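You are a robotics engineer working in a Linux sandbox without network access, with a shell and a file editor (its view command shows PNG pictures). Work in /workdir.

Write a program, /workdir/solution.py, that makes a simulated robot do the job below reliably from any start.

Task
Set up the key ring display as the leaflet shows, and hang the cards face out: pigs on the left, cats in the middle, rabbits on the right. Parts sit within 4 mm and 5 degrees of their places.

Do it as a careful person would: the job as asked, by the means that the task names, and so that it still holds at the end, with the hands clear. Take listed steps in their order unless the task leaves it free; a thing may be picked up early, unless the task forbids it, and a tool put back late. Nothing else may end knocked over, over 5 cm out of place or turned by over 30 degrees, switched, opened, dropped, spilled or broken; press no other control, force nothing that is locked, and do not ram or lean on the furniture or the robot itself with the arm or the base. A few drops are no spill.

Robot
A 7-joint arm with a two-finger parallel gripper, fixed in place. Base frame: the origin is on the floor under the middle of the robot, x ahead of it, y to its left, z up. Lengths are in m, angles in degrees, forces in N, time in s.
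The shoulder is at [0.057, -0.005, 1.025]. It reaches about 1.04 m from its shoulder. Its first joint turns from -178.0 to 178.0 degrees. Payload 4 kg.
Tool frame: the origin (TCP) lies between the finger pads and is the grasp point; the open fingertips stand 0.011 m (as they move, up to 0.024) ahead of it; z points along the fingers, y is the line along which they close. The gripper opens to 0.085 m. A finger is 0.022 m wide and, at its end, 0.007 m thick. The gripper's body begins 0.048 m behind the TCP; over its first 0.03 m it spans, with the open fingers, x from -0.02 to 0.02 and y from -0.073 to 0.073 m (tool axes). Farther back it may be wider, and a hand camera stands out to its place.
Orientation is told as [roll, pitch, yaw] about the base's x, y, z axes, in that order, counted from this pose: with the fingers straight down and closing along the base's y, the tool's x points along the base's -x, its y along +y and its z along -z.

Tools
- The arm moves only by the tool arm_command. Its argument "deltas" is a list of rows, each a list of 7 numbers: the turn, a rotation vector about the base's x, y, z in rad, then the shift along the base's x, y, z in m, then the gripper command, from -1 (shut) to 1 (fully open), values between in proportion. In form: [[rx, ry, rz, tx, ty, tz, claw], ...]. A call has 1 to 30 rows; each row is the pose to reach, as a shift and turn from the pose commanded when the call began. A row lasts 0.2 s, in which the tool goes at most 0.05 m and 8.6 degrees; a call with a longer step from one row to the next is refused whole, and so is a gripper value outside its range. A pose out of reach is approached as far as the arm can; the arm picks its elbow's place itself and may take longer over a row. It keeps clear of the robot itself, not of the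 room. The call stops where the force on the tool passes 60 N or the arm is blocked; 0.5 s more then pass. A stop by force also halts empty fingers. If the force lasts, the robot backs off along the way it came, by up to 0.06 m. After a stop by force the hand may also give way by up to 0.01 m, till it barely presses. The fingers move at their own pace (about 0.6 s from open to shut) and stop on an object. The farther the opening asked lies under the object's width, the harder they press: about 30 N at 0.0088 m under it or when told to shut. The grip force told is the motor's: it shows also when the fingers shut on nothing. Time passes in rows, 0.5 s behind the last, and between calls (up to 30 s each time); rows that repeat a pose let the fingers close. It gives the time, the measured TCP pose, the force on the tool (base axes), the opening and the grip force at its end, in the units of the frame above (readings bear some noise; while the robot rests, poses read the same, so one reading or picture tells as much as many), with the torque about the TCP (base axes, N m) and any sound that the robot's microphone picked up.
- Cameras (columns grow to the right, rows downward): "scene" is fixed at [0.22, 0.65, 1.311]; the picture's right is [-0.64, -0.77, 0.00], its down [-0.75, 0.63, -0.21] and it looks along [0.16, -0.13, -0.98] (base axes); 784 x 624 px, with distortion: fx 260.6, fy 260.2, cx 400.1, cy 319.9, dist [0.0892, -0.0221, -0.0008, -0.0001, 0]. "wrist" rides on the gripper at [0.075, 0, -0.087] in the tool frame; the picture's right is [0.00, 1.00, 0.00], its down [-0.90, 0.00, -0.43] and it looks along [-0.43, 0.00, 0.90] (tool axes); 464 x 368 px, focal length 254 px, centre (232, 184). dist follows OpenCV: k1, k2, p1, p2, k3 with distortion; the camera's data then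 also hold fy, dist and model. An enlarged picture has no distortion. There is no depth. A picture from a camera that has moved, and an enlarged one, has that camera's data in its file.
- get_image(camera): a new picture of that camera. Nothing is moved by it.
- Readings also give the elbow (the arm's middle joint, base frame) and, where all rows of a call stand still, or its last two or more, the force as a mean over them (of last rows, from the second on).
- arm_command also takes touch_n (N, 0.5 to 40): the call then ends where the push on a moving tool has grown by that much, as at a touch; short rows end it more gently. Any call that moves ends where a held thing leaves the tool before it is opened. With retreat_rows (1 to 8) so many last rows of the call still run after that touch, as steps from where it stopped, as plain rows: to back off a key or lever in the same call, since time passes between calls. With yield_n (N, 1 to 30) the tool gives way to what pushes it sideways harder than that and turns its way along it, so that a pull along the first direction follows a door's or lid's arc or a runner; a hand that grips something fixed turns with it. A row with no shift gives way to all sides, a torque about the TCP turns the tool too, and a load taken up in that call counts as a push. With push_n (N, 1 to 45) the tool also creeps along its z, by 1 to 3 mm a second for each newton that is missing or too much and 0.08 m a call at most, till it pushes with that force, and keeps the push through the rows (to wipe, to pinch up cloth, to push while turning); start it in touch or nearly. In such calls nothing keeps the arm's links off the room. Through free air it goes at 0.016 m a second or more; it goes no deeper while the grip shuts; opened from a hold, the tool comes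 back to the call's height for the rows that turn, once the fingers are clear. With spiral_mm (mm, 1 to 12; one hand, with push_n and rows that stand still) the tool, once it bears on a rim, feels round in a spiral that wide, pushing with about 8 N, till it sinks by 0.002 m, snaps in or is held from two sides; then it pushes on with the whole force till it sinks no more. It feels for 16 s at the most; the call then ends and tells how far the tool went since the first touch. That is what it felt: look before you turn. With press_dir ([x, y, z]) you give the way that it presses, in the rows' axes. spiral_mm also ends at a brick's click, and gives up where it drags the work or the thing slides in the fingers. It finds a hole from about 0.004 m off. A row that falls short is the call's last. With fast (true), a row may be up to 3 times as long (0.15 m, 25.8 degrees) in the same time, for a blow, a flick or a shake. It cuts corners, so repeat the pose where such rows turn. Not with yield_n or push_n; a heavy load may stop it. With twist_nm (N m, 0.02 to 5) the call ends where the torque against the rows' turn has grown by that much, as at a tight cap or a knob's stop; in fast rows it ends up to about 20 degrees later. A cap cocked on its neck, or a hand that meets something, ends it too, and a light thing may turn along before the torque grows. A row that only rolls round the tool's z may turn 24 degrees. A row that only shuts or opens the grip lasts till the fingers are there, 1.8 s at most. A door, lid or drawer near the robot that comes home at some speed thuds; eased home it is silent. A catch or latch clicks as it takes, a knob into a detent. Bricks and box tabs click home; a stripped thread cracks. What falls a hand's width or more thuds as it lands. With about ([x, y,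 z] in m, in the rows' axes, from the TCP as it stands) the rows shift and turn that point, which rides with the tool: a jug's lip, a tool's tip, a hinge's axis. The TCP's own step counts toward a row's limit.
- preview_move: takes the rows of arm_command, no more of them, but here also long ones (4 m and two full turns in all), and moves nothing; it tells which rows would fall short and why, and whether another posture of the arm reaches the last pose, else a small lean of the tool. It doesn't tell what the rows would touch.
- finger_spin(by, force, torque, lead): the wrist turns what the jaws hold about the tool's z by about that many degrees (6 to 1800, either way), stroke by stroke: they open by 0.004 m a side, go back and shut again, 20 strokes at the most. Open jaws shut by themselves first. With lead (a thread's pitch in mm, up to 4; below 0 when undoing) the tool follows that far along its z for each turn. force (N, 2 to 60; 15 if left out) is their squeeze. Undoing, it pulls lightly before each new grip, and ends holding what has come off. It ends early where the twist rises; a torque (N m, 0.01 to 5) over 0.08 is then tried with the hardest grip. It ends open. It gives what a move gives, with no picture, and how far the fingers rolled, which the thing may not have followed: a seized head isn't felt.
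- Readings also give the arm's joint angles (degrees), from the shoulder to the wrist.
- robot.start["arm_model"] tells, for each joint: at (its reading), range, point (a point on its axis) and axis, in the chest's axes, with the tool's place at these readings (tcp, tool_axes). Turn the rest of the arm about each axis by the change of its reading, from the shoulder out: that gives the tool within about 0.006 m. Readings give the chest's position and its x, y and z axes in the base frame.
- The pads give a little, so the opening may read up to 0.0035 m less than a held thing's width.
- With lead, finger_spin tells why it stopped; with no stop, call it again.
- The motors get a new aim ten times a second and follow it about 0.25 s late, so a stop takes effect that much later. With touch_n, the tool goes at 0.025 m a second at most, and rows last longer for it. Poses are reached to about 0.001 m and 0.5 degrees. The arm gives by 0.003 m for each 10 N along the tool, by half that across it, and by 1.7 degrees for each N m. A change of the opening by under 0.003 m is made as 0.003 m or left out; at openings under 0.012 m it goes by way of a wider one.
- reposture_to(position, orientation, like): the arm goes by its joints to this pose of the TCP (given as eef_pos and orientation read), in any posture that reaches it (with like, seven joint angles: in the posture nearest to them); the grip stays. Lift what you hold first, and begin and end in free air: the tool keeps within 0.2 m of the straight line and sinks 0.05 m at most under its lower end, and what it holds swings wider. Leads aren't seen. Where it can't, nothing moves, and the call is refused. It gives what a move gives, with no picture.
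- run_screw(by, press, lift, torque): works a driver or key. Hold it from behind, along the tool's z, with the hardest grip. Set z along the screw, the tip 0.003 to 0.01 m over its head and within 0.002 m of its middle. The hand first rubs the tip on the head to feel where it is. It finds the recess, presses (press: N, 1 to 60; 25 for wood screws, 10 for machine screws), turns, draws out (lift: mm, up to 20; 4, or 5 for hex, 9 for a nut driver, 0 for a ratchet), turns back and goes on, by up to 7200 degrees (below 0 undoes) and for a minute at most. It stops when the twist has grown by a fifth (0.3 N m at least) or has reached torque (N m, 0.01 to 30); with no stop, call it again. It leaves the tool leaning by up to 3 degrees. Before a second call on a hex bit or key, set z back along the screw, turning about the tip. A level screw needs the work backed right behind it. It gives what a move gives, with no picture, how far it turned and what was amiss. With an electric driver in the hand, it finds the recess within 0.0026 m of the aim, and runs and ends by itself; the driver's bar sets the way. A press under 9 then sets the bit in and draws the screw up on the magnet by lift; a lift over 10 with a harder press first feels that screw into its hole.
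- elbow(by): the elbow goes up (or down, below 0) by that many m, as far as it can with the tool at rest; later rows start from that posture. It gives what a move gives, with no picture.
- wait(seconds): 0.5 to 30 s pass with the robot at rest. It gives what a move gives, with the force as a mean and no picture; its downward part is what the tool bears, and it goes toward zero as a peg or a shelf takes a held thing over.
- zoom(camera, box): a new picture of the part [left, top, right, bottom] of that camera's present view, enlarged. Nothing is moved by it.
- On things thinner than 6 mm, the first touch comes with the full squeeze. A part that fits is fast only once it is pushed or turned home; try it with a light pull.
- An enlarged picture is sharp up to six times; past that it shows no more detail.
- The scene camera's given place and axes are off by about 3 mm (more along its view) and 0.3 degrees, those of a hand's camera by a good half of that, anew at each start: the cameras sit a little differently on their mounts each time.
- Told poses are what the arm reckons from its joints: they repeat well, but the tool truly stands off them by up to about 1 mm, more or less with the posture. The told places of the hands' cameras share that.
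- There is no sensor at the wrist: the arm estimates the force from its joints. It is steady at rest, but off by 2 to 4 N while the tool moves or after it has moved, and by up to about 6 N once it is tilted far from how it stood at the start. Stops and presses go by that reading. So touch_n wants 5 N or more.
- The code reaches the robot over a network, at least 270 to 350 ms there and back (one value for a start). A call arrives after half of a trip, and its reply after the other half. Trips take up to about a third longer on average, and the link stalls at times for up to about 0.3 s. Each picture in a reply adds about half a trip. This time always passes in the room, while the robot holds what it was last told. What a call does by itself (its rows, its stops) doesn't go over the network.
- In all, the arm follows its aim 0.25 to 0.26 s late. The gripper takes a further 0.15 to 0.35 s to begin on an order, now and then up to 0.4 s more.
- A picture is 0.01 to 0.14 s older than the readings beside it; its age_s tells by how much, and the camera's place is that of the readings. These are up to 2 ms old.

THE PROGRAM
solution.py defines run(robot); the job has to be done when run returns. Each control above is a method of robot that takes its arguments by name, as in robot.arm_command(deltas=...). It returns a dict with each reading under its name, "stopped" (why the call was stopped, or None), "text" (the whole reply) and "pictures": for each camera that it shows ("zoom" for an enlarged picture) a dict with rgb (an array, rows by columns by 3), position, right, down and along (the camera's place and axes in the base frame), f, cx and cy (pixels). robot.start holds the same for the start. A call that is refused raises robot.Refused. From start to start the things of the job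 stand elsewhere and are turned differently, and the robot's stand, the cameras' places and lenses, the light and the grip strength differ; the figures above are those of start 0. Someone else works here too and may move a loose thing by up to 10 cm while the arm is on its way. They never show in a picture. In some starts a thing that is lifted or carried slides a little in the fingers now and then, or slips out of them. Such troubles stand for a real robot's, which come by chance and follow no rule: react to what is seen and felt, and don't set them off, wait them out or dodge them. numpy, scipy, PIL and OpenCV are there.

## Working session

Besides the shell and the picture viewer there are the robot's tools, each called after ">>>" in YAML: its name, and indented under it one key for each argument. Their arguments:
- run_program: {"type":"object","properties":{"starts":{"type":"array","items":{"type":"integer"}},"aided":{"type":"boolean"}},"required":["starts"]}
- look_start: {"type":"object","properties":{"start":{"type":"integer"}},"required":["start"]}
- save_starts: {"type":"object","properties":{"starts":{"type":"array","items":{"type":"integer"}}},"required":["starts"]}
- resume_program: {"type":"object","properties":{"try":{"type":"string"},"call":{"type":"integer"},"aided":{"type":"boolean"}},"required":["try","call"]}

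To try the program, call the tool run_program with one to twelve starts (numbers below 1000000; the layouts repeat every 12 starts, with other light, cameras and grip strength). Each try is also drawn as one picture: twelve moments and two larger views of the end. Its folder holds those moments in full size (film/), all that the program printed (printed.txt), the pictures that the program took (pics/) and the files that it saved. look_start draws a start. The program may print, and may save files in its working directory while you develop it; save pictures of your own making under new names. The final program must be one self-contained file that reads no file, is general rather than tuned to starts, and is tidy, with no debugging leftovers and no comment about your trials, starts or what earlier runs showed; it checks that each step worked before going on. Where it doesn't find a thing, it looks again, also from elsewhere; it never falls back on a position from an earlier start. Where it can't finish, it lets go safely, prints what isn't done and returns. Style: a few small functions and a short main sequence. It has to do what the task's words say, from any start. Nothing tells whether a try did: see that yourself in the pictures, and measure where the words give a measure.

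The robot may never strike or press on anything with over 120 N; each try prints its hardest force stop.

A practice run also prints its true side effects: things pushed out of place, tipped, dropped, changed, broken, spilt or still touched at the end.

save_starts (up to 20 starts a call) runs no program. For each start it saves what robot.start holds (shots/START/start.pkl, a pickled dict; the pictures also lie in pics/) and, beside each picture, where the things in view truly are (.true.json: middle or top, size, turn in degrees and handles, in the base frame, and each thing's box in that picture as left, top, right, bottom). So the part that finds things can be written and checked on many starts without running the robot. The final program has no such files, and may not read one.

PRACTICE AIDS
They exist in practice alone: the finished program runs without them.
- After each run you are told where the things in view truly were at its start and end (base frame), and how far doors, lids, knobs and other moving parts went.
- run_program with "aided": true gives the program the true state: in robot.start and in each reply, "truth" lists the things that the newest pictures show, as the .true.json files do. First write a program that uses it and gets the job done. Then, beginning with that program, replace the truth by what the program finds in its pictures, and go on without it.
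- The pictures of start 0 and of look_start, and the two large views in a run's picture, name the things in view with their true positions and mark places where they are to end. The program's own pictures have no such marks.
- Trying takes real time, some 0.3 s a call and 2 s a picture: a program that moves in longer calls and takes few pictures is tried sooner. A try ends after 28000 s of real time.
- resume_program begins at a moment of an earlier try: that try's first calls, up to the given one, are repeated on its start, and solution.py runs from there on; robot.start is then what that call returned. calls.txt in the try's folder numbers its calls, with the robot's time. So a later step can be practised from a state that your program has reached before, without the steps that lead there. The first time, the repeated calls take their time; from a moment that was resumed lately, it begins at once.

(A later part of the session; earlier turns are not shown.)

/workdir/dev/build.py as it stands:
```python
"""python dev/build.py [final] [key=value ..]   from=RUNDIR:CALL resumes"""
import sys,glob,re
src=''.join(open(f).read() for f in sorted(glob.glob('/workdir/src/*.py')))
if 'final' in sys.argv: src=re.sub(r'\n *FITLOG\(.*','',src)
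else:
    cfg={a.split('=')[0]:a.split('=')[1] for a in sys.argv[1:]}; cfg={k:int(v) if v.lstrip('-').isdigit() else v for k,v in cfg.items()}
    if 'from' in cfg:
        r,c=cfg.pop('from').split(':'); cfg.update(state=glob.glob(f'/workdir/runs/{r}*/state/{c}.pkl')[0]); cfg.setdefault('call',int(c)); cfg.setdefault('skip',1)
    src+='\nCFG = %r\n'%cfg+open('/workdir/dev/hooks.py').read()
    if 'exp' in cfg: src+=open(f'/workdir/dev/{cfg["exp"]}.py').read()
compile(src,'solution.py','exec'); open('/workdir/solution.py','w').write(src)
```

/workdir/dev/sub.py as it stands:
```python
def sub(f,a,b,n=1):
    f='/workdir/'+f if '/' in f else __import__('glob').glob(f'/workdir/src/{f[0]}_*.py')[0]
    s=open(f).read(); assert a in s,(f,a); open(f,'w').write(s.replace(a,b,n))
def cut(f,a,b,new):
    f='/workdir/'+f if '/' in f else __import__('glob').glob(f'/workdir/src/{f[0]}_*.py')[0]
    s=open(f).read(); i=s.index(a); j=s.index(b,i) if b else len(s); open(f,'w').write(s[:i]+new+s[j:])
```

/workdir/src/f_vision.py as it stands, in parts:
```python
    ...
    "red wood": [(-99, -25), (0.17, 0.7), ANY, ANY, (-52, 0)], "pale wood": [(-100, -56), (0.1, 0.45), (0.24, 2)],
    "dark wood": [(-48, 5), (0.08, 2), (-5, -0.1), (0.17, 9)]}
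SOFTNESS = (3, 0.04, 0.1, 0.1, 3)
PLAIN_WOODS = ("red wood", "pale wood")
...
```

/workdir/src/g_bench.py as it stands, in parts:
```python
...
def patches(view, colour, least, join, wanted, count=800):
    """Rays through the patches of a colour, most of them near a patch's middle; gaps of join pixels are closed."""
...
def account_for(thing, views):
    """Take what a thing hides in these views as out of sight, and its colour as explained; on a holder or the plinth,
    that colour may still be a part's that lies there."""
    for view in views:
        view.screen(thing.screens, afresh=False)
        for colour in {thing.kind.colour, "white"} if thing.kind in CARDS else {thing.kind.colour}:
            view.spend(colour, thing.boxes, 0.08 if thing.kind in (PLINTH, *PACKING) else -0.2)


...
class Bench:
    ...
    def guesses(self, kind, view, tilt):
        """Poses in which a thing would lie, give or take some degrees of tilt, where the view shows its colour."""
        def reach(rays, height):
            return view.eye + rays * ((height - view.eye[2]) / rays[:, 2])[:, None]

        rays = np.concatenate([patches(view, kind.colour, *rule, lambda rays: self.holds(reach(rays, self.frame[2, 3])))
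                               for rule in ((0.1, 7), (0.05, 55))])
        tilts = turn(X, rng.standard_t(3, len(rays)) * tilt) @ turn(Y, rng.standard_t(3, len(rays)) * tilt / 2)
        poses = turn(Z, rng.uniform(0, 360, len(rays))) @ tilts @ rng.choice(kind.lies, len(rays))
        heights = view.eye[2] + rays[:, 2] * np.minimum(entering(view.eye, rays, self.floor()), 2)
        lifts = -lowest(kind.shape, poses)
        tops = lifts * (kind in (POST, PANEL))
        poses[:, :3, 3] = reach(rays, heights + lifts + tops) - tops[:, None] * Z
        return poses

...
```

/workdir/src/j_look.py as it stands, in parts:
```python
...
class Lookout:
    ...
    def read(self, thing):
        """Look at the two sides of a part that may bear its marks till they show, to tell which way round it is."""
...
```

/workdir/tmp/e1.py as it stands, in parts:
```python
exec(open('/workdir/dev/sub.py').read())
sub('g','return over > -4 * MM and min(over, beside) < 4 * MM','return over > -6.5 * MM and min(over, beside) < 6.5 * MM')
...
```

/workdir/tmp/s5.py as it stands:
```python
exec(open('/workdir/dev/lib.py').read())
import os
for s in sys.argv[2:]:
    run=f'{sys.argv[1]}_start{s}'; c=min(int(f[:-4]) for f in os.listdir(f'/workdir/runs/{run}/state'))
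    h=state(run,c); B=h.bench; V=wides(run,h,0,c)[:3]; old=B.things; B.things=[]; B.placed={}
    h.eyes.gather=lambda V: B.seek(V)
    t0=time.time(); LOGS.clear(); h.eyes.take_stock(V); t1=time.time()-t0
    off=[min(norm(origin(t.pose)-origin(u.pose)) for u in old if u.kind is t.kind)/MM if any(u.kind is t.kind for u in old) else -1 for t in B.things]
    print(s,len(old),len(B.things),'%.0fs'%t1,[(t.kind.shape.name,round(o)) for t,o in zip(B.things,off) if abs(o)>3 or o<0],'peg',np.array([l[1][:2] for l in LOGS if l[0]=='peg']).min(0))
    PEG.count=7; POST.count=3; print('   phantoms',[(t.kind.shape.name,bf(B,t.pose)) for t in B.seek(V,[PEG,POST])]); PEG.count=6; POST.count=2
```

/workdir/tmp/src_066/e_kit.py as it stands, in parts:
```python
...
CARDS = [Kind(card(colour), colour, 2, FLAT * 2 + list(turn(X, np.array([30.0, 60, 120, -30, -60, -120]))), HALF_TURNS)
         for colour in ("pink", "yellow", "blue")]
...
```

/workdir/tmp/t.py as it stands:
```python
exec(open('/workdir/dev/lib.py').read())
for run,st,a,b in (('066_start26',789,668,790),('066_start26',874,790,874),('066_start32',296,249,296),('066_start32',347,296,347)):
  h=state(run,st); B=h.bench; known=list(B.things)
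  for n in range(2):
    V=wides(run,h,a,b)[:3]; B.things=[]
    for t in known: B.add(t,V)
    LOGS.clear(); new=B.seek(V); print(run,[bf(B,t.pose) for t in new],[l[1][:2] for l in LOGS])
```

```bash
cd /workdir && export OMP_NUM_THREADS=1 OPENBLAS_NUM_THREADS=1 && python - <<'E'
exec(open('dev/sub.py').read())
sub('f','''    "dark wood": [(-48, 5), (0.08, 2), (-5, -0.1), (0.17, 9)]}
''','''    "dark wood": [(-62, 0), (0.15, 2), (-5, -0.2), (0.17, 9)], "lit dark wood": [(-48, 5), (0.08, 2), (-5, -0.1), (0.17, 9)]}
FROM_ABOVE = {"dark wood": "lit dark wood"}    # what tells the top of such a thing from a shadow
''')
sub('g','''        for colour in {thing.kind.colour, "white"} if thing.kind in CARDS else {thing.kind.colour}:
''','''        for colour in {own, "white" if thing.kind in CARDS else FROM_ABOVE.get(own, own)}:
''')
sub('g','''    that colour may still be a part's that lies there."""
''','''    that colour may still be a part's that lies there."""
    own = thing.kind.colour
''')
sub('g','''        rays = np.concatenate([patches(view, kind.colour, *rule, lambda rays''','''        colour = FROM_ABOVE.get(kind.colour, kind.colour)
        rays = np.concatenate([patches(view, colour, *rule, lambda rays''')
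E
python dev/build.py; (timeout 550 python tmp/s5.py 066 24 25 26 28 30 31 32 34 > tmp/o1.txt 2>&1 &) ; timeout 500 python tmp/t.py; timeout 300 python tmp/s5.py 058 15 17 19 23 33; cat tmp/o1.txt
```

```text
066_start26 ['[ 243.5 -160.2    5.6] x[ 0.69 -0.73 -0.  ] z[-0.72 -0.69  0.01]'] [array([0.76, 1.  ])]
066_start26 ['[ 243.4 -160.3    5.8] x[ 0.69 -0.72  0.  ] z[-0.72 -0.69  0.01]'] [array([0.77, 0.96])]
066_start26 ['[ 243.4 -159.9    4.5] x[ 0.69 -0.73 -0.01] z[-0.73 -0.69  0.  ]'] [array([0.77, 1.  ])]
066_start26 ['[ 243.4 -159.9    4.6] x[ 0.69 -0.72 -0.  ] z[-0.72 -0.69 -0.01]'] [array([0.77, 1.  ])]
066_start32 ['[-7.1 73.4 44.2] x[-0. -0.  1.] z[1.   0.02 0.  ]'] [array([0.6 , 0.64])]
066_start32 ['[-7.3 73.2 44.2] x[-0. -0.  1.] z[1.   0.02 0.  ]'] [array([0.59, 0.64])]
066_start32 ['[-7.6 72.9 45.4] x[ 0. -0.  1.] z[ 1.    0.02 -0.  ]'] [array([0.72, 0.72])]
066_start32 ['[-7.9 73.2 45.2] x[ 0. -0.  1.] z[ 1.    0.02 -0.  ]'] [array([0.72, 0.66])]
15 24 24 14s [] peg [0.68 0.67]
   phantoms [('post', '[-244.1  -95.9  140.1] x[ 0. -1.  0.] z[-0.  0.  1.]')]
17 24 24 10s [] peg [0.74 0.72]
   phantoms [('peg', '[ 313.8 -211.7   -1. ] x[-0.01 -1.    0.02] z[-1.    0.01 -0.  ]')]
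19 24 24 11s [] peg [0.73 0.65]
   phantoms [('peg', '[378.9  14.3  12.7] x[0.01 1.   0.05] z[ 1.   -0.01  0.08]')]
23 24 24 9s [('finial', 3)] peg [0.69 0.68]
   phantoms [('peg', '[ 275.5 -209.3   -3.8] x[-0.03 -1.   -0.02] z[-1.    0.03  0.01]')]
33 24 24 5s [('leaflet', 6)] peg [0.74 0.65]
   phantoms []
```

```bash
cd /workdir && sleep 60; cat tmp/o1.txt; cat src/k_handle.py
```

```text
# ---------------------------------------------------------------- handling

GOOD_ENOUGH = 5.0
LIGHT_SQUEEZE = 2.2 * MM
LOOSE = 2 * MM


class Handler:
    """Picks things up and puts them in their places."""

    def __init__(self, eyes):
        self.eyes, self.arm, self.camera, self.bench = eyes, eyes.arm, eyes.camera, eyes.bench
        self.width, self.misses = OPEN, {}

    def plan_pick(self, things, goals):
        """The thing, grip, tool pose and posture with which one of the things gets to a goal best, or None."""
        best = (np.inf, None)
        for with_rests in (False, True):
            for thing in things:
                ways = options(self.bench, self.camera, thing, place_of(self.bench, thing), GRIPS[thing.kind], False)
                if ways.costs.min() < best[0]:
                    _, onward, postures = stages(self.bench, self.camera, thing, goals, rests(self.bench, thing) if with_rests else [])
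                    costs, tools, joints = ways.best(postures)
                    k = (costs + onward).argmin()
                    best = min(best, (costs[k] + onward[k], (thing, GRIPS[thing.kind][k], tools[k], joints[k])), key=itemgetter(0))
            if best[0] < GOOD_ENOUGH:
                break
        return best[1]

    def plan_put(self, goals):
        """The best place to go on to with the held thing as it sits in the fingers, and the tool pose there.
        A doubtful thing does not go into the display."""
        thing, grip = self.arm.held, Grip(inv(self.arm.hold), self.width, 0)
        for with_rests in (False, True):
            between = rests(self.bench, thing) if with_rests else []
            costs, tools, _ = zip(*[options(self.bench, self.camera, thing, place, [grip], True).best(self.arm.joints)
                                    for place in goals + between])
            costs = np.ravel(costs) + np.minimum(stages(self.bench, self.camera, thing, goals, between)[0], 50)
            costs[0] += np.inf if thing.doubtful and goals[0].drawn in STEPS else 0
            if costs.min() < GOOD_ENOUGH:
                break
        if np.isinf(costs.min()):
            raise Trouble(f"there is no place for the {thing.kind.shape.name} as it is held")
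        return (goals + between)[costs.argmin()], tools[costs.argmin()][0]

    def pick(self, thing, grip, tool, posture):
        """Take a thing and lift it out. Nothing is taken where a close look shows that the grip won't do."""
        arm, bench = self.arm, self.bench
        (back,), (lifted,) = hand_way(place_of(bench, thing), tool[None])
        arm.fingers(grip.width + PLAY)
        arm.travel(back[-1], bench.obstacles(), [tool, lifted[-1]], posture)
        relative, views = inv(thing.pose) @ tool, []
        for mm in (0.7, 0.5) if self.eyes.check_store(thing) else (3, 1):
            moved = self.eyes.sight(thing, views, mm)
            place, planned, tool = place_of(bench, thing), tool, thing.pose @ relative
            if moved > 8 * MM or np.isinf(hand_costs(bench, thing, place, tool[None], [grip.width], False)[0]):
                bench.failures.append(planned)
                return
            tool = shift(-Z * min(self.misses.get(thing, 0), 3) * 0.6 * MM) @ tool
            arm.go(tool @ at(z=-28))
        if grip.width + PLAY > OPEN:
            tool = self.scoop(thing.pose, grip.width, tool)
        if not (arm.feel(tool, tool[:3, 2], 4 * MM) or apart(arm.tool, tool)[0] < 3 * MM) or not self.grasp(thing, grip):
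            self.misses[thing] = self.misses.get(thing, 0) + 1
            self.withdraw(thing.kind)
            raise Trouble(f"the {thing.kind.shape.name} could not be taken")
        if arm.line(shift(place.out * (place.depth + HANDLING[thing.kind].lift * MM)) @ arm.tool, 8 * MM):
            raise Trouble(f"the {thing.kind.shape.name} did not come out")
        self.eyes.check_hold()

    def scoop(self, T, width, tool):
        """Get the fingers round a board at T that is nearly as wide as they open: lean the hand so that one finger
        goes down first, push the board flush with it, and let the other down. Gives the tool pose for the grip then."""
        inward, up = T[:3, 2] * np.copysign(1, T[2, 2]), T[:3, 1] * -np.sign(T[:3, 1] @ tool[:3, 2])
        edge = facing(up, np.cross(inward, up), origin(T) - inward * width / 2)
        poses = [edge @ at(y=over, z=height) @ turn(X, lean) @ inv(edge) @ tool
                 for over, height, lean in ((-3, 20, 7), (-3, 7, 7), (2.5, 7, 7), (4, 7, 0), (4.3, 0, 0))]
        self.arm.go(poses[0])
        self.arm.follow(np.concatenate([straight(A, B, 2 * MM, 1) for A, B in zip(poses, poses[1:])]), touch_n=10)
        return poses[-1]

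    def grasp(self, thing, grip):
        """Close the fingers on a thing. Gives whether they hold it."""
        self.width = grip.width
        self.arm.fingers(grip.width - HANDLING[thing.kind].squeeze * MM)
        if -4 * MM < self.arm.width - grip.width < 2.5 * MM and self.arm.reply["gripper_force"] > 2:
            seen = inv(self.arm.tool) @ Place(thing.kind, thing.pose).turned_like(self.arm.tool @ inv(grip.pose))
            thing.pose = self.arm.tool @ nudged(inv(grip.pose), step_between(inv(grip.pose), seen) * [0, 1, 0, 1, 0, 1])
            self.arm.gripped = self.arm.width
            self.arm.take(thing)
        return self.arm.held is thing

    def withdraw(self, kind, *first):
        """Go on through any poses given, let go, and draw the hand back, all without a pause."""
        arm, last = self.arm, first[-1] if first else self.arm.tool
        poses = np.array([*first, last, last, last, *straight(last, last @ at(z=-HANDLING[kind].back), 8 * MM)])
        arm.held = None
        arm.rows(step_between(arm.tool, poses), np.where(np.arange(len(poses)) > len(first), self.width + PLAY, arm.asked))

    def tool_at(self, place, gap):
        """The tool pose with which the held thing is out of the mouth of a place by gap."""
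        return shift((place.depth + gap) * place.out) @ place.turned_like(self.arm.tool @ self.arm.hold) @ inv(self.arm.hold)

    def short_of(self, place):
        """How far the held thing still has to go into a place."""
        return (origin(self.arm.tool @ self.arm.hold) - origin(place.pose)) @ place.out

    def lower(self, place, aside):
        """Bring the held thing into a place, feeling its way. Gives whether it got there, or so deep into a socket that
        it will sink there by itself."""
        legs = [(-5 * MM, MM)] * (place.depth > 0.012) + [(4 * MM - place.depth, 4 * MM)] * (not 0 < place.depth <= 0.012)
        legs += [(-place.depth - HANDLING[place.kind].press * MM, MM)]
        all(self.arm.feel(shift(aside) @ self.tool_at(place, gap), -place.out, 1.2 * pace) for gap, pace in legs)
        deep = place.depth - 0.011 if place.out[2] > 0.9 else 0
        return self.short_of(place) < (max(min(0.45 * place.depth, 5 * MM), deep) if place.mouths else 0.01)

    def slide(self, place, aside):
        """Let the held panel down its grooves, with a light grip that keeps it from jamming. Gives whether it got so
        near its seat that it will sink there by itself."""
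        entered = self.arm.feel(shift(aside) @ self.tool_at(place, -14 * MM), -place.out, 1.8 * MM)
        if self.eyes.check_hold() < 3 * MM and entered:
            self.arm.fingers(self.width - 3 * MM)
            self.arm.feel(shift(aside) @ self.tool_at(place, -place.depth - 3 * MM), -place.out, 3 * MM, 9)
        return self.short_of(place) < 0.02

    def leant_on(self, place, stood):
        """How far the display has been pushed back from where a place stood. It gives way before the arm feels it."""
        self.eyes.follow_place(place)
        FITLOG(None, 'push left %.1f yield %.1f' % (self.short_of(place) / MM, (stood - origin(place.pose)) @ place.out / MM), *[0] * 5)
        return (stood - origin(place.pose)) @ place.out

    def on_rim(self, place, stood):
        """Whether the held peg has stayed out of its hole."""
        return self.leant_on(place, stood) > 1.1 * MM or self.short_of(place) > 9.2 * MM

    def thread(self, place, aside):
        """Start the held card on its peg, and bring it on if neither gives way. Gives whether it got there."""
        followed = replace(place)
        self.eyes.follow_place(followed)
        self.arm.line(shift(aside) @ self.tool_at(place, -5 * MM), 1.5 * MM, touch_n=12)
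        return (self.leant_on(followed, origin(followed.pose)) < 2 * MM and self.eyes.check_hold() < 3 * MM
                and self.lower(place, aside))

    def wiggle(self, place):
        """Circle with the held peg against the rim of its hole, widest the way that the camera judges worst."""
        closing, share = self.arm.tool[:3, 1], np.linspace([0], [1], 17)[1:]
        circles = 2.4 * np.sin(4 * np.pi * share) * unit(np.cross(closing, place.out)) + np.cos(4 * np.pi * share) * closing
        self.arm.follow(shift(np.sin(np.pi * share) ** 0.5 * circles * MM) @ self.arm.tool)

    def push(self, place, aside):
        """Start the held peg in its hole, with a light grip that lets it turn into line. Gives whether it has gone in."""
        started = shift(aside) @ self.tool_at(place, -4 * MM)
        self.arm.fingers(self.width - LIGHT_SQUEEZE)
        self.eyes.follow_place(place)
        stood = origin(place.pose)
        self.arm.line(started, 2 * MM, touch_n=12)
        if self.on_rim(place, stood):
            self.wiggle(place)
            return not self.on_rim(place, stood)
        return True

    def way_home(self, place, tool, left):
        """Tool poses that push a peg on by what is left of its way, and a little more."""
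        return straight(tool, shift(-(left + MM) * place.out) @ tool, 2.5 * MM)

    def reseat(self, step):
        """Take a peg that has worked loose by its tip, raise that into line with the hole, and push it home again."""
        arm, peg, place = self.arm, self.bench.placed[step], located(self.bench, step)
        costs, tools, _ = options(self.bench, self.camera, peg, place, GRIPS[PEG], True).best()
        if np.isinf(costs.min()):
            raise Trouble("a loose peg can't be reached")
        self.width, relative = GRIPS[PEG][costs.argmin()].width, inv(place.pose) @ tools[costs.argmin()]
        arm.fingers(self.width + PLAY)
        arm.travel(place.pose @ relative @ at(z=-40), self.eyes.obstacles(), [place.pose @ relative])
        self.eyes.follow_place(place)
        if (out := self.eyes.gauge(peg, place)) is None:
            return
        arm.go(shift(origin(peg.pose @ at(z=25)) - origin(place.pose @ at(z=25))) @ place.pose @ relative, 8 * MM)
        arm.fingers(self.width - LIGHT_SQUEEZE)
        in_line = place.pose @ at(y=-1, z=out / MM) @ relative
        self.withdraw(PEG, *straight(arm.tool, in_line, 2.5 * MM), *self.way_home(place, in_line, out))
        peg.pose = place.rest

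    def firm_pegs(self):
        """Push home the pegs that two looks show to be well out: one that has just been seen so, and those under
        cards, which creep out while the display is leant on."""
        placed = self.bench.placed
        suspects = [step for step in placed if step.kind is PEG and apart(placed[step].pose, located(self.bench, step).rest)[0] > LOOSE]
        first = self.eyes.looseness(suspects + [step.mouths[0][0] for step in placed if step.kind in CARDS])
        second = self.eyes.looseness([step for step in first if first[step] > LOOSE])
        for step in second:
            if first[step] + second[step] > 2 * LOOSE:
                self.reseat(step)

    def insert(self, place, miss):
        """Try to bring the held thing into a place and let it go there, aiming so far to the side that the camera
        judges worst. Gives whether it went in."""
        aside = miss * unit(np.cross(self.arm.tool[:3, 1], place.out) + 0.25 * rng.normal(size=3))
        aside -= (aside @ place.out) * place.out
        if place.mouths:
            self.arm.go(shift(aside) @ self.tool_at(place, 9 * MM))
            self.eyes.check_hold()
            self.arm.go(shift(aside) @ self.tool_at(place, 4 * MM))
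        firm, pushed = self.arm.asked, place.kind is PEG and place.drawn in STEPS
        enter = {PEG: self.push, PANEL: self.slide, **dict.fromkeys(CARDS, self.thread)} if place.drawn in STEPS else {}
        if enter.get(place.kind, self.lower)(place, aside):
            self.withdraw(place.kind, *self.way_home(place, self.arm.tool, self.short_of(place)) if pushed else [])
        elif self.arm.asked != firm:
            self.arm.fingers(firm)
        return not self.arm.held

    def put(self, place, tool):
        """Set the held thing into a place. It stays in the hand where it has slid so that the way has to be planned anew."""
        arm, thing = self.arm, self.arm.held
        (back,), (lifted,) = hand_way(place, tool[None])
        arm.travel(lifted[-1], self.eyes.obstacles(), [tool, back[-1]])
        if self.eyes.check_hold() > 4 * MM:
            return
        for miss in np.array([0, 1.3, -1.3, 0.3, 2.6, -2.6] if place.mouths else [0]) * MM:
            self.eyes.check_mouths(place)
            if self.insert(place, miss):
                break
            arm.line(self.tool_at(place, HANDLING[thing.kind].lift * MM), 5 * MM)
        else:
            raise Trouble(f"the {thing.kind.shape.name} did not go in")
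        self.eyes.check_seat(thing, place)

    @contextmanager
    def trying(self, tool):
        """Note the tool pose of a step that fails, so that another one is preferred from then on."""
        try:
            yield
        except Trouble as trouble:
            self.bench.failures += [tool] * (not isinstance(trouble, Slipped))
            raise

    def bring(self, things, goals):
        """Take one of the things to one of the goals, by way of rests if need be. Gives the thing, or None if none
        can be gripped."""
        arm = self.arm
        for _ in range(16):
            if arm.held:
                things, (place, tool) = [arm.held], self.plan_put(goals)
                with self.trying(tool):
                    self.put(place, tool)
                if place in goals and not arm.held:
                    return things[0]
            else:
                for thing in things:
                    if thing.doubtful:
                        self.eyes.read(thing)
                plan = self.plan_pick(things, goals)
                if not plan:
                    return None
                with self.trying(plan[2]):
                    self.pick(*plan)
        raise Trouble(f"the {things[0].kind.shape.name} does not get to its place")

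    def park(self, thing, shunned=NO_BOXES):
        """Put a thing out of the way. Gives whether that could be done."""
        places = rests(self.bench, thing, shunned)
        return bool(places and self.bring([thing], places))

    def set_down(self, thing):
        """Lower the held thing onto the freest spot of the board, however it sits in the fingers, and let go."""
        arm, bench = self.arm, self.bench
        tools = products(bench.frame @ SPOTS[::2], SPINS[::3], facing(-Z, X))
        tools = shift(Z * (bench.frame[2, 3] - apply(tools[0] @ arm.boxes(), CORNERS)[..., 2].min())) @ tools
        worth = clearance(tools[:, None] @ arm.boxes(), bench.boxes(thing), 0.06) - 0.02 * efforts(tools[:, None])[1].min(1)
        worth -= 0.1 * norm(origin(tools) - origin(bench.frame), axis=1)
        for tool in tools[np.argsort(-worth)[:8]]:
            if arm.reach(shift(0.05 * Z) @ tool, self.eyes.obstacles(), [tool]):
                arm.feel(shift(-0.03 * Z) @ tool, -Z, 3 * MM)
                self.withdraw(thing.kind)
                bench.things.remove(thing)
                return

    def shove(self, thing, count=1500):
        """Draw a thing into the open with the shut fingertips pressed on it. Gives whether there is a way."""
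        arm, bench = self.arm, self.bench
        points, areas = surface_of(thing, 999)
        points = points[unit(areas)[:, 2] > 0.6]
        if place_of(bench, thing).mouths or not len(points):
            return False
        tools = facing(rng.normal(size=(count, 3)) * 0.35 - Z, rng.normal(size=(count, 3)), rng.choice(points, count))
        moves = shift(rng.normal(size=(count, 1, 3)) * [0.05, 0.05, 0] * np.linspace([0], [1], 7))
        tools = tools @ shift(-Z * fingertip(0))
        ways = np.concatenate([(tools @ at(z=-50))[:, None], moves @ tools[:, None]], 1)
        room = clearance((moves[:, :, None] @ thing.boxes).reshape(count * 7, -1, 4, 4), bench.boxes(thing), 0.05).reshape(count, -1)
        ends = origin(moves[:, -1] @ thing.pose)
        worth = room[:, -1] - 0.2 * norm(ends - origin(plinth_goal(bench) @ at(y=-100)), axis=1) - 0.3 * norm(origin(tools) - origin(thing.pose), axis=1)
        worth[(room.min(1) < min(room[0, 0], 0.01) - 2 * MM) | ~within(bench.frame @ box(1000, (-150, 300), 2000), ends)] = -np.inf
        worth[clearance((ways[:, :, None] @ hand_boxes(0)).reshape(count, -1, 4, 4), bench.boxes(thing)) < 2 * MM] = -np.inf
        worth -= 0.01 * efforts(ways[:, [0, 1, -1]], bench.obstacles(thing))[1].min(1)
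        if np.isinf(worth.max()):
            return False
        above, first, *_, last = ways[worth.argmax()]
        arm.fingers(0)
        arm.travel(above, bench.obstacles(), [first, last])
        arm.feel(shift(-5 * MM * Z) @ first, unit(origin(first) - origin(above)), 3 * MM, 5)
        arm.line(shift(origin(last) - origin(first)) @ arm.tool, 5 * MM, push_n=5, press_dir=[0, 0, -1])
        arm.line(arm.tool @ at(z=-50), 10 * MM)
        thing.pose = shift((origin(last) - origin(first)) / 2) @ thing.pose
        if not self.eyes.examine(thing):
            raise Trouble(f"the {thing.kind.shape.name} has gone astray")
        return True

    def free(self, things, goal):
        """Move away a loose neighbour that keeps the hand from these things or from their goal, or else shove one of them."""
        bench, bodies = self.bench, np.concatenate([all_boxes(things), goal.pose @ goal.kind.shape.boxes])
        zones = shift(np.array([origin(thing.pose) for thing in (*things, goal)])) @ box(160, 160, 400)
        others = [other for other in bench.loose(GRIPS) if other not in things and clearance(other.boxes[None], zones)[0] < 0]
        others.sort(key=lambda other: clearance(other.boxes[None], bodies, 0.1)[0])
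        everything, bench.things = bench.things, [thing for thing in bench.things if thing not in others]
        culprits = others if others and self.plan_pick(things, [goal]) else []
        bench.things = everything
        nearest = sorted(things, key=lambda thing: apart(thing.pose, goal.pose)[0])
        if not (any(self.park(other, zones) for other in culprits) or any(map(self.shove, culprits + nearest))):
            raise Trouble(f"the {things[0].kind.shape.name} can't be reached")

    def carry_out(self, step):
        """Do one step of the leaflet."""
        for _ in range(6):
            things = self.bench.loose([step.kind])
            if not things:
                raise Trouble(f"a {step.kind.shape.name} is not to be seen")
            goal = located(self.bench, step)
            done = self.bring(things, [goal])
            if done:
                self.bench.placed[step] = done
                return
            self.free(things, goal)
        raise Trouble(f"the {step.kind.shape.name} can't be reached")
```

```bash
cd /workdir && cat src/l_job.py; cat dev/build.py
```

```text
# ---------------------------------------------------------------- setting the plinth

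WALL = 29.3 * MM
WALL_GRIPS = products(at(np.array([-110, 110]), 42.8), facing(-Z, X), HALF_TURNS[::3], shift(-Z * fingertip(WALL)))


def plinth_goal(bench):
    """Between the holders, facing the robot, where the hand gets at the display from the front and from above."""
    return bench.frame @ at(0, origin(inv(bench.frame) @ shift(SHOULDER))[1] / MM + 545, 15)


def drag_ways(bench, count=300):
    """Ways to slide the plinth to its goal, the best first: four poses each, and the loose things that are in the way."""
    plinth = bench.one(PLINTH)
    start = level(plinth.pose)
    whole = step_between(start, plinth_goal(bench)) * [0, 0, 1, 1, 1, 0]
    knots = whole * np.sort(np.append(rng.uniform(0, 1, (count, 2)), [[0, 1]] * count, 1))[..., None]
    knots[:, 1:3] += rng.normal(size=(count, 2, 6)) * rng.uniform(0, 1, (count, 1, 1)) * [0, 0, 0.5, 0.06, 0.08, 0]
    ways = nudged(start, np.linspace(knots[:, :-1], knots[:, 1:], 20, axis=2).reshape(count, -1, 6))
    bodies, others = ways @ PLINTH.shape.boxes[0], [thing for thing in bench.things if thing is not plinth]
    room = np.array([clearance(bodies, thing.boxes) for thing in others]).T
    hit = room < np.array([min(0.012, clearance(bodies[:1, :1], thing.boxes)[0] - MM) for thing in others])
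    cost = np.abs(np.diff(knots, axis=1)).sum(1) @ [0, 0, 0.3, 1, 1, 0] + 8 * (0.03 - np.maximum(room, 0.012)).sum(1)
    cost += hit @ [1 if thing.kind in GRIPS else 100 for thing in others]
    overhang = np.abs(origin(inv(bench.frame) @ ways)[..., 1])
    cost += 100 * (overhang.max(1) > np.maximum(overhang[:, 0] + MM, 0.14))
    return [(nudged(start, knots[k]), list(itertools.compress(others, hit[k]))) for k in np.argsort(cost) if cost[k] < 100]


def drag_plan(bench):
    """The best way for the plinth that the arm can follow: its poses, the grip, and what has to be cleared away first."""
    for knots, in_the_way in drag_ways(bench)[:40]:
        way = np.concatenate([knots[:1]] + [straight(A, B, 8 * MM, 3) for A, B in zip(knots, knots[1:])])
        tools = way[None, ::3] @ WALL_GRIPS[:, None]
        room = clearance((tools[:, :, None] @ hand_boxes(WALL + 0.012)).reshape(len(tools), -1, 4, 4),
                         bench.boxes(bench.one(PLINTH), *in_the_way))
        cost = efforts(tools)[1].min(1) + np.where(room > 4 * MM, 30 * (0.03 - room), np.inf)
        if cost.min() < 3:
            return way, WALL_GRIPS[cost.argmin()], in_the_way
    raise Trouble("there is no way for the plinth")


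def drag(hands, way, grip):
    """Slide the plinth along a way by the back wall of one of its sockets."""
    arm, eyes, plinth = hands.arm, hands.eyes, hands.bench.one(PLINTH)
    arm.fingers(WALL + 0.012)
    arm.travel(way[0] @ grip @ at(z=-70), eyes.obstacles(), way[::6] @ grip)
    eyes.sight(plinth, [], 3)
    if apart(plinth.pose, way[0])[0] > 8 * MM:
        return
    tools = level(plinth.pose) @ inv(way[0]) @ way @ grip
    arm.go(tools[0] @ at(z=-25))
    hands.width = WALL + 5 * MM
    if arm.feel(tools[0], -Z, 4 * MM) and hands.grasp(plinth, Grip(grip, WALL, 0)):
        arm.follow(tools[1:], touch_n=20)
    hands.withdraw(PLINTH)
    eyes.inspect(plinth, 8)


def set_plinth(hands):
    """Slide the bare plinth to where the display is to stand."""
    bench = hands.bench
    for _ in range(8):
        distance, angle = apart(level(bench.one(PLINTH).pose), plinth_goal(bench))
        if distance < 0.012 and angle < 4:
            return
        way, grip, in_the_way = drag_plan(bench)
        zone = np.concatenate([way[::4] @ box(310, 145, 60), [way[-1] @ box(340, (-100, 90), 60)]])
        if not in_the_way:
            drag(hands, way, grip)
        elif not (any(hands.park(thing, zone) for thing in in_the_way) or any(map(hands.shove, in_the_way))):
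            raise Trouble("the plinth's way can't be cleared")
    raise Trouble("the plinth does not get to its place")


# ---------------------------------------------------------------- the job

def back_off(hands):
    """After a trouble: take the hand into free air, put down what it holds, and forget what has been lost."""
    arm, bench = hands.arm, hands.bench
    for put_down in (hands.park, hands.set_down, hands.set_down):
        with suppress(Trouble, arm.robot.Refused):
            bench.things = [thing for thing in bench.things if not thing.lost]
            if (outside := arm.clear_of(arm.tool, hands.eyes.obstacles())) is not arm.tool:
                arm.line(outside, 4 * MM, touch_n=15)
            if arm.held:
                put_down(arm.held)


def undone(bench):
    return [step for step in STEPS if step not in bench.placed]


def run(robot):
    hands = Handler(Lookout(Arm(robot)))
    for _ in range(25):
        try:
            hands.eyes.look_over()
            if not undone(hands.bench):
                print("The display is set up.")
                return
            if len(hands.bench.placed) == 1:
                set_plinth(hands)
            for step in undone(hands.bench):
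                hands.carry_out(step)
                hands.firm_pegs()
        except (Trouble, robot.Refused) as trouble:
            print("Trouble:", trouble)
            back_off(hands)
    print("Not done:", ", ".join(step.kind.shape.name for step in undone(hands.bench)))
"""python dev/build.py [final] [key=value ..]   from=RUNDIR:CALL resumes"""
import sys,glob,re
src=''.join(open(f).read() for f in sorted(glob.glob('/workdir/src/*.py')))
if 'final' in sys.argv: src=re.sub(r'\n *FITLOG\(.*','',src)
else:
    cfg={a.split('=')[0]:a.split('=')[1] for a in sys.argv[1:]}; cfg={k:int(v) if v.lstrip('-').isdigit() else v for k,v in cfg.items()}
    if 'from' in cfg:
        r,c=cfg.pop('from').split(':'); cfg.update(state=glob.glob(f'/workdir/runs/{r}*/state/{c}.pkl')[0]); cfg.setdefault('call',int(c)); cfg.setdefault('skip',1)
    src+='\nCFG = %r\n'%cfg+open('/workdir/dev/hooks.py').read()
    if 'exp' in cfg: src+=open(f'/workdir/dev/{cfg["exp"]}.py').read()
compile(src,'solution.py','exec'); open('/workdir/solution.py','w').write(src)
```

```bash
cd /workdir && cat tmp/o1.txt; pgrep -f s5.py; cat dev/hooks.py
```

```text
24 24 24 16s [('header', 3), ('finial', 4)] peg [0.66 0.57]
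   phantoms []
25 24 24 12s [] peg [0.75 0.75]
   phantoms []
26 24 24 9s [] peg [0.78 0.7 ]
   phantoms [('post', '[ 2.9  5.5 69.2] x[ 0.   -0.97 -0.24] z[-0.98 -0.05  0.18]')]
28 24 24 9s [] peg [0.67 0.44]
   phantoms []
30 24 24 10s [] peg [0.73 0.67]
   phantoms []
31 24 24 10s [] peg [0.72 0.69]
   phantoms [('peg', '[380.4  15.    9.2] x[ 0.02 -1.   -0.01] z[-1.   -0.02  0.02]')]
32 24 24 10s [('leaflet', 6)] peg [0.77 0.8 ]
   phantoms [('peg', '[ 286.4 -210.2   -1.8] x[ 0.02  1.   -0.02] z[ 1.   -0.02 -0.04]')]
34 24 24 10s [('post', 3), ('leaflet', 6)] peg [0.76 0.65]
   phantoms []

# ======== dev hooks
import re, os, pickle, time, traceback, sys
np.set_printoptions(linewidth=250, suppress=True, precision=2)
NAMED = {q.shape.name: q for q in KINDS}
class DEV: calls = 0; t0 = time.time(); depth = 0; nfit = 0; hands = None; log = None; troubles = 0; t = 0
CH = np.random.default_rng(int(re.sub(r'\D', '', os.path.basename(os.getcwd())) or 0)); PLAN = {k: CH.integers(n) for k, n in dict(post=4, anel=3, ader=2, nial=2, peg=5, card=6).items()}
class Halt(BaseException): pass
def LOG(*a): print('%d %.0fs ' % (DEV.calls, time.time() - DEV.t0) + re.sub(r'\.(?=[ \]])', '', re.sub(r'(?<=[ \[]) +| +(?=\])', '', ' '.join(map(str, a)))).replace('-0 ', '0 ').replace('-0]', '0]'), file=DEV.log, flush=True)
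def bf(T):
    L = inv(DEV.hands.bench.frame) @ T if DEV.hands else T
    return '%s x%s z%s' % ((origin(L) / MM).round().astype(int), L[:3, 0].round(1), L[:3, 2].round(1))
def overlay(v, s, T):
    im = np.ascontiguousarray(np.uint8(np.clip(v.rgb, 0, 255))[..., ::-1])
    m = apply(T, s.edges[:, 0]); e = s.edges[:, 1] @ T[:3, :3].T; e = unit(e) * np.minimum(norm(e, axis=1), 0.006)[:, None]
    ok = showing(s, apply(inv(T), v.eye[None]))[0] & v.sees(s, T, s.edges[:, 0])
    for a, b in zip(v.pixels(m - e / 4)[ok], v.pixels(m + e / 4)[ok]):
        if abs(a).max() < 5000: cv2.line(im, tuple(np.int32(a * 16)), tuple(np.int32(b * 16)), (255, 0, 0) if 'blue' not in s.name else (0, 0, 255), 1, cv2.LINE_AA, 4)
    return im
WORDS = {'pink card': 'pig', 'yellow card': 'cat', 'blue card': 'rabbit', 'peg': 'wooden peg', 'panel': 'peg panel', 'post': 'post', 'plinth': 'plinth', 'header': 'header', 'finial': 'finial'}
def err(kind, T, axes):
    c = [np.array(t['centre']) for t in getattr(DEV, 'truth', None) or [] if WORDS.get(kind.shape.name, '?') in t['name'] and 'centre' in t]
    mid = origin(T @ (at(z=-3.4) if kind is FINIAL else at(y=-6.3) if kind in CARDS else EYE))
    return 'ERR %s' % ((min((mid - q for q in c), key=norm) @ DEV.hands.bench.frame[:3, :3]) / MM).round(1) if c else ''
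def FITLOG(kind, start, best, views, shares, ok, axes):
    if kind is None: return LOG(start)
    if views and views[0].size[0] > 500: return
    DEV.nfit += 1; d = (step_between(start, best).reshape(2, 3) @ axes)
    LOG('fit#%d' % DEV.nfit, kind.shape.name, shares[:2], np.degrees(d[0]).round(1), (d[1] / MM).round(1), err(kind, best, axes))
    if views and views[0].size[0] < 500:
        cv2.imwrite('fits/%d.jpg' % DEV.nfit, np.hstack([overlay(v, kind.shape, best) for v in views]))
        pickle.dump((kind.shape.name, start, best, axes, [(cv2.imencode('.png', v.raw)[1], v.camera, v.f, v.centre, v.white, v.scr) for v in views]), open('fits/%d.pkl' % DEV.nfit, 'wb'))
_vi, _vs = View.__init__, View.screen
def vi(self, rgb, camera, f, centre, white, hand=NO_BOXES): self.scr = NO_BOXES; self.hand = hand; _vi(self, rgb, camera, f, centre, white, hand); self.raw, self.white = np.uint8(rgb), white
def vs(self, boxes, afresh=True): self.scr = np.concatenate([self.hand, boxes]) if afresh else np.concatenate([self.scr, boxes]); _vs(self, boxes, afresh)
View.__init__, View.screen = vi, vs
class Proxy:
    def __init__(self, robot): self.r, self.start, self.Refused = robot, robot.start, robot.Refused
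    def __getattr__(self, name):
        def call(**k):
            arm = DEV.hands and DEV.hands.arm
            if CFG.get('chaos') and arm and arm.held and getattr(DEV, 'fuse', None) is not None and name in ('reposture_to', 'arm_command'):
                DEV.fuse -= 1 if name == 'reposture_to' else 0.3
                if DEV.fuse < 0 or DEV.place:
                    DEV.fuse = None
                    if name == 'reposture_to':
                        with suppress(Trouble): arm.reposture(arm.joints + CH.uniform(0.15, 0.9) * (np.array(k['like']) - arm.joints))
                    if arm.held:
                        LOG('CHAOS drop', brief(arm.held)); asked = arm.asked; arm.fingers(min(arm.width + 0.012, OPEN)); arm.fingers(asked)
                    raise Slipped('chaos')
            DEV.calls += 1
            try: r = getattr(self.r, name)(**k)
            except self.Refused as e: DEV.calls -= 1; LOG('REFUSED', name, str(e)[:150]); raise
            if r.get('stopped') or ('touch_n' in k and norm(r['force'])>4.5) or 'thud' in r['text']:
                LOG(name, len(k.get('deltas', [])), 'F', np.round(r['force'], 1), 'w%.1f' % (r['width'] / MM), 'STOP ' + str(r['stopped'])[8:44] if r.get('stopped') else '', 'THUD' * ('thud' in r['text']))
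            if name not in ('zoom', 'get_image'):
                print(DEV.calls, name[:3], len(k.get('deltas', [])), 'dt%.1f' % (r['t'] - DEV.t), (np.array(k['deltas'][-1][3:6]) / MM).round(1) if 'deltas' in k else '', (np.array(r['eef_pos']) / MM).round(1), np.round(r['orientation'], 1), 'q', np.round(r['joint angles']).astype(int), 'F', np.round(r['force'], 1), 'w%.1f' % (r['width'] / MM), r['stopped'] or '', file=DEV.log2, flush=True)
                if CFG.get('film', 0) and DEV.calls >= CFG['film']: self.r.get_image(camera='wrist')
            DEV.t = r.get('t', DEV.t); DEV.truth = r.get('truth')
            if DEV.calls >= CFG.get('until', 1e9): raise Halt('until')
            if time.time() - DEV.t0 > CFG.get('limit', 3000): raise Halt('time')
            return r
        return call
def pegs():
    if not getattr(DEV, 'truth', None): return
    T = DEV.hands.arm.robot.r.get_image(camera='scene')['truth']; DEV.calls += 1
    P = [t for t in T if 'plinth' in t['name']][0]; R = turn(Z, P['yaw'])[:3, :3]
    rows = sorted(((t['centre'][2] > 0.9, ((np.array(t['centre']) - P['centre']) @ R / MM).round(1), t.get('tilt')) for t in T if 'wooden peg' in t['name'] and t['centre'][2] > 0.82), key=lambda r: (r[0], r[1][0]))
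    LOG('PEGS', *['%s %s' % (r[1][1:], r[2]) for r in rows])
def save(tag):
    h = DEV.hands; b = h.bench; ix = b.things.index
    st = dict(things=[(t.kind.shape.name, t.pose, t.doubtful) for t in b.things], placed={STEPS.index(s): ix(t) for s, t in b.placed.items() if t in b.things}, frame=b.frame,
              cam={k: v for k, v in vars(h.camera).items() if k != 'arm'}, held=ix(h.arm.held) if h.arm.held else None, hold=h.arm.hold, asked=h.arm.asked, width=h.width, tag=tag,
              joints=h.arm.joints, tool=h.arm.tool, armwidth=h.arm.width)
    pickle.dump(st, open('state/%d.pkl' % DEV.calls, 'wb'))
def restore(st, arm):
    e = Lookout.__new__(Lookout); e.arm, e.surveys = arm, 1; e.camera = HandCamera.__new__(HandCamera); vars(e.camera).update(st['cam'], arm=arm)
    e.bench = b = Bench(st['frame']); b.things = [Thing(NAMED[n], *P) for n, *P in st['things']]; b.placed = {STEPS[s]: b.things[t] for s, t in st['placed'].items()}
    arm.brink = b.frame @ at(y=-110); arm.gripped = arm.width; arm.asked, arm.hold, arm.held = st['asked'], st['hold'], None if st['held'] is None else b.things[st['held']]
    return e
def brief(a):
    if isinstance(a, Thing): return a.kind.shape.name + bf(a.pose)
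    if isinstance(a, Place): return ('step%d ' % STEPS.index(a.drawn or a) if (a.drawn or a) in STEPS else 'slot ' if a.mouths else 'rest ') + a.kind.shape.name + (bf(a.pose) if a not in STEPS else '')
    if isinstance(a, Grip): return 'grip%.0f@%s z%s x%s' % (a.width / MM, (origin(a.pose @ shift(Z * fingertip(a.width))) / MM).round().astype(int), a.pose[:3, 2].round(1), a.pose[:3, 0].round(1))
    if isinstance(a, np.ndarray) and a.shape == (3,): return str((a / MM).round(1))
    return ''
def traced(owner, name, saves=False, result=False):
    f = getattr(owner, name) if owner else globals()[name]
    def g(*a, **k):
        if name == 'carry_out' and STEPS.index(a[1]) > 8: pegs()
        if saves: save(name)
        if name == 'carry_out' and STEPS.index(a[1]) > CFG.get('last', 99): raise Halt('last step')
        if not result: LOG(name, *map(brief, a))
        DEV.depth += 1
        if name in ('insert', 'grasp'): DEV.place = a[1] if name == 'insert' else None
        try: r = f(*a, **k)
        finally: DEV.depth -= 1
        if name == 'grasp' and r and CFG.get('chaos') and a[2].width < 0.08:
            key = a[1].kind.shape.name[-4:]; DEV.fuse = None
            if key in PLAN:
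                PLAN[key] -= 1
                if PLAN[key] < 0: DEV.fuse = CH.uniform(0.1, 1.6); PLAN[key] = CH.integers(2, 9) if key in ('card', 'peg') else 99
        if result: LOG(name, a[2] / MM if name == 'insert' else '', '->', r, 'w%.1f g%.0f' % (DEV.hands.arm.width / MM, DEV.hands.arm.reply['gripper_force']) if name == 'grasp' else '')
        return r
    setattr(owner, name, g) if owner else globals().update({name: g})
for n in ('carry_out', 'put', 'pick'): traced(Handler, n, True)
_wd = Handler.withdraw
def wd(self, kind, *first):
    if self.arm.held and getattr(DEV, 'place', None): LOG('release left %.1f' % (self.short_of(DEV.place) / MM))
    _wd(self, kind, *first)
Handler.withdraw = wd
for n in ('park', 'free', 'reseat', 'set_down', 'shove', 'scoop'): traced(Handler, n)
for n in ('grasp', 'insert'): traced(Handler, n, result=True)
for n in ('inspect', 'read', 'rummage', 'recall'): traced(Lookout, n)
_ex = Lookout.examine
def ex(self, thing):
    was = brief(thing); r = _ex(self, thing); LOG('examine', was, '->', brief(thing) if r else 'GONE', err(thing.kind, thing.pose, None)); return r
Lookout.examine = ex
traced(None, 'set_plinth', True); traced(None, 'drag')
_lo, _hi, _li, _bo, _run = Lookout.look_over, Handler.__init__, Lookout.__init__, back_off, run
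def lo(self):
    if CFG.pop('skip', 0): return
    len(self.bench.placed) > 8 and pegs(); LOG('look_over'); _lo(self); save('looked'); LOG('missing', [k.shape.name for k in self.bench.missing()], 'undone', [STEPS.index(s) for s in undone(self.bench)])
def hi(self, *a):
    _hi(self, *a); DEV.hands = self
    if 'state' in CFG: self.width = CFG['st']['width']
def li(self, arm):
    if 'state' in CFG: CFG['st'] = pickle.load(open(CFG['state'], 'rb')); vars(self).update(vars(restore(CFG['st'], arm)))
    else: _li(self, arm)
def back_off(*a):
    LOG('TROUBLE', repr(sys.exc_info()[1]), [f.name for f in traceback.extract_tb(sys.exc_info()[2]) if f.name != 'g'][1:]); DEV.troubles += 1; save('trouble')
    n = len(DEV.hands.bench.placed); DEV.same = getattr(DEV, 'same', 0) + 1 if n == getattr(DEV, 'n', -1) else 1; DEV.n = n
    if DEV.troubles > CFG.get('troubles', 99) or DEV.same > CFG.get('same', 5): raise Halt('troubles')
    _bo(*a)
Lookout.look_over, Handler.__init__, Lookout.__init__ = lo, hi, li
def run(robot):
    DEV.log, DEV.log2 = open('log.txt', 'w'), open('moves.txt', 'w'); os.makedirs('fits', exist_ok=True); os.makedirs('state', exist_ok=True); DEV.t0 = time.time(); DEV.calls = CFG.get('call', 0)
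    import cProfile; prof = cProfile.Profile(time.process_time)
    if CFG.get('prof') and os.getcwd().endswith(str(CFG['prof'])): prof.enable()
    try: _run(Proxy(robot))
    except Halt as e: print('halt', e)
    except Exception: LOG(traceback.format_exc()); print(traceback.format_exc()[-300:])
    prof.disable(); CFG.get('prof') and prof.dump_stats('prof')
    LOG('END t', DEV.t); print('calls', DEV.calls, 'real', round(time.time() - DEV.t0), 'cpu', round(time.process_time()), 'troubles', DEV.troubles)
```

```bash
cd /workdir && python dev/build.py until=45 && grep -n "CFG = " solution.py
```

```text
2518:CFG = {'until': 45}
```

>>> run_program:
  starts: [2]

```text
start 2: the program ran to its end; ended at 119 s after 45 calls; force stops 0; side effects: none; picture: runs/067_start2/film.png
truly, at the start (base frame, m): display plinth middle [0.329, 0.518, 0.764], turned -45.0 degrees; grooved post middle [-0.006, 0.593, 0.764], turned 37.0 degrees; grooved post middle [0.04, 0.639, 0.764], turned 37.0 degrees; peg panel middle [0.171, 0.777, 0.797], turned -45.0 degrees; dark wooden peg middle [0.392, 0.286, 0.78], turned -45.0 degrees; pig key ring card middle [0.569, 0.34, 0.792], turned -45.0 degrees; dark wooden peg middle [0.431, 0.247, 0.78], turned -45.0 degrees; cat key ring card middle [0.702, 0.295, 0.756], turned -131.0 degrees; dark wooden peg middle [0.47, 0.208, 0.78], turned -45.0 degrees; rabbit key ring card middle [0.512, 0.397, 0.792], turned -45.0 degrees; peg panel middle [0.132, 0.738, 0.797], turned -45.0 degrees; dark wooden peg middle [0.354, 0.248, 0.78], turned -45.0 degrees; pig key ring card middle [0.594, 0.196, 0.786], turned 118.0 degrees; dark wooden peg middle [0.393, 0.209, 0.78], turned -45.0 degrees; cat key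 ring card middle [0.463, 0.347, 0.792], turned -45.0 degrees; dark wooden peg middle [0.432, 0.17, 0.78], turned -45.0 degrees
truly, at the end (base frame, m): display plinth middle [0.329, 0.518, 0.764], turned -45.0 degrees; grooved post middle [-0.006, 0.593, 0.764], turned 37.0 degrees; grooved post middle [0.04, 0.639, 0.764], turned 37.0 degrees; peg panel middle [0.171, 0.777, 0.797], turned -45.0 degrees; dark wooden peg middle [0.392, 0.286, 0.78], turned -45.0 degrees; pig key ring card middle [0.569, 0.34, 0.792], turned -45.0 degrees; dark wooden peg middle [0.431, 0.247, 0.78], turned -45.0 degrees; cat key ring card middle [0.702, 0.295, 0.756], turned -131.0 degrees; dark wooden peg middle [0.47, 0.208, 0.78], turned -45.0 degrees; rabbit key ring card middle [0.512, 0.397, 0.792], turned -45.0 degrees; peg panel middle [0.132, 0.738, 0.797], turned -45.0 degrees; dark wooden peg middle [0.354, 0.248, 0.78], turned -45.0 degrees; pig key ring card middle [0.594, 0.196, 0.786], turned 118.0 degrees; dark wooden peg middle [0.393, 0.209, 0.78], turned -45.0 degrees; cat key ring card middle [0.463, 0.347, 0.792], turned -45.0 degrees; dark wooden peg middle [0.432, 0.17, 0.78], turned -45.0 degrees
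halt until
calls 45 real 113 cpu 30 troubles 0
```

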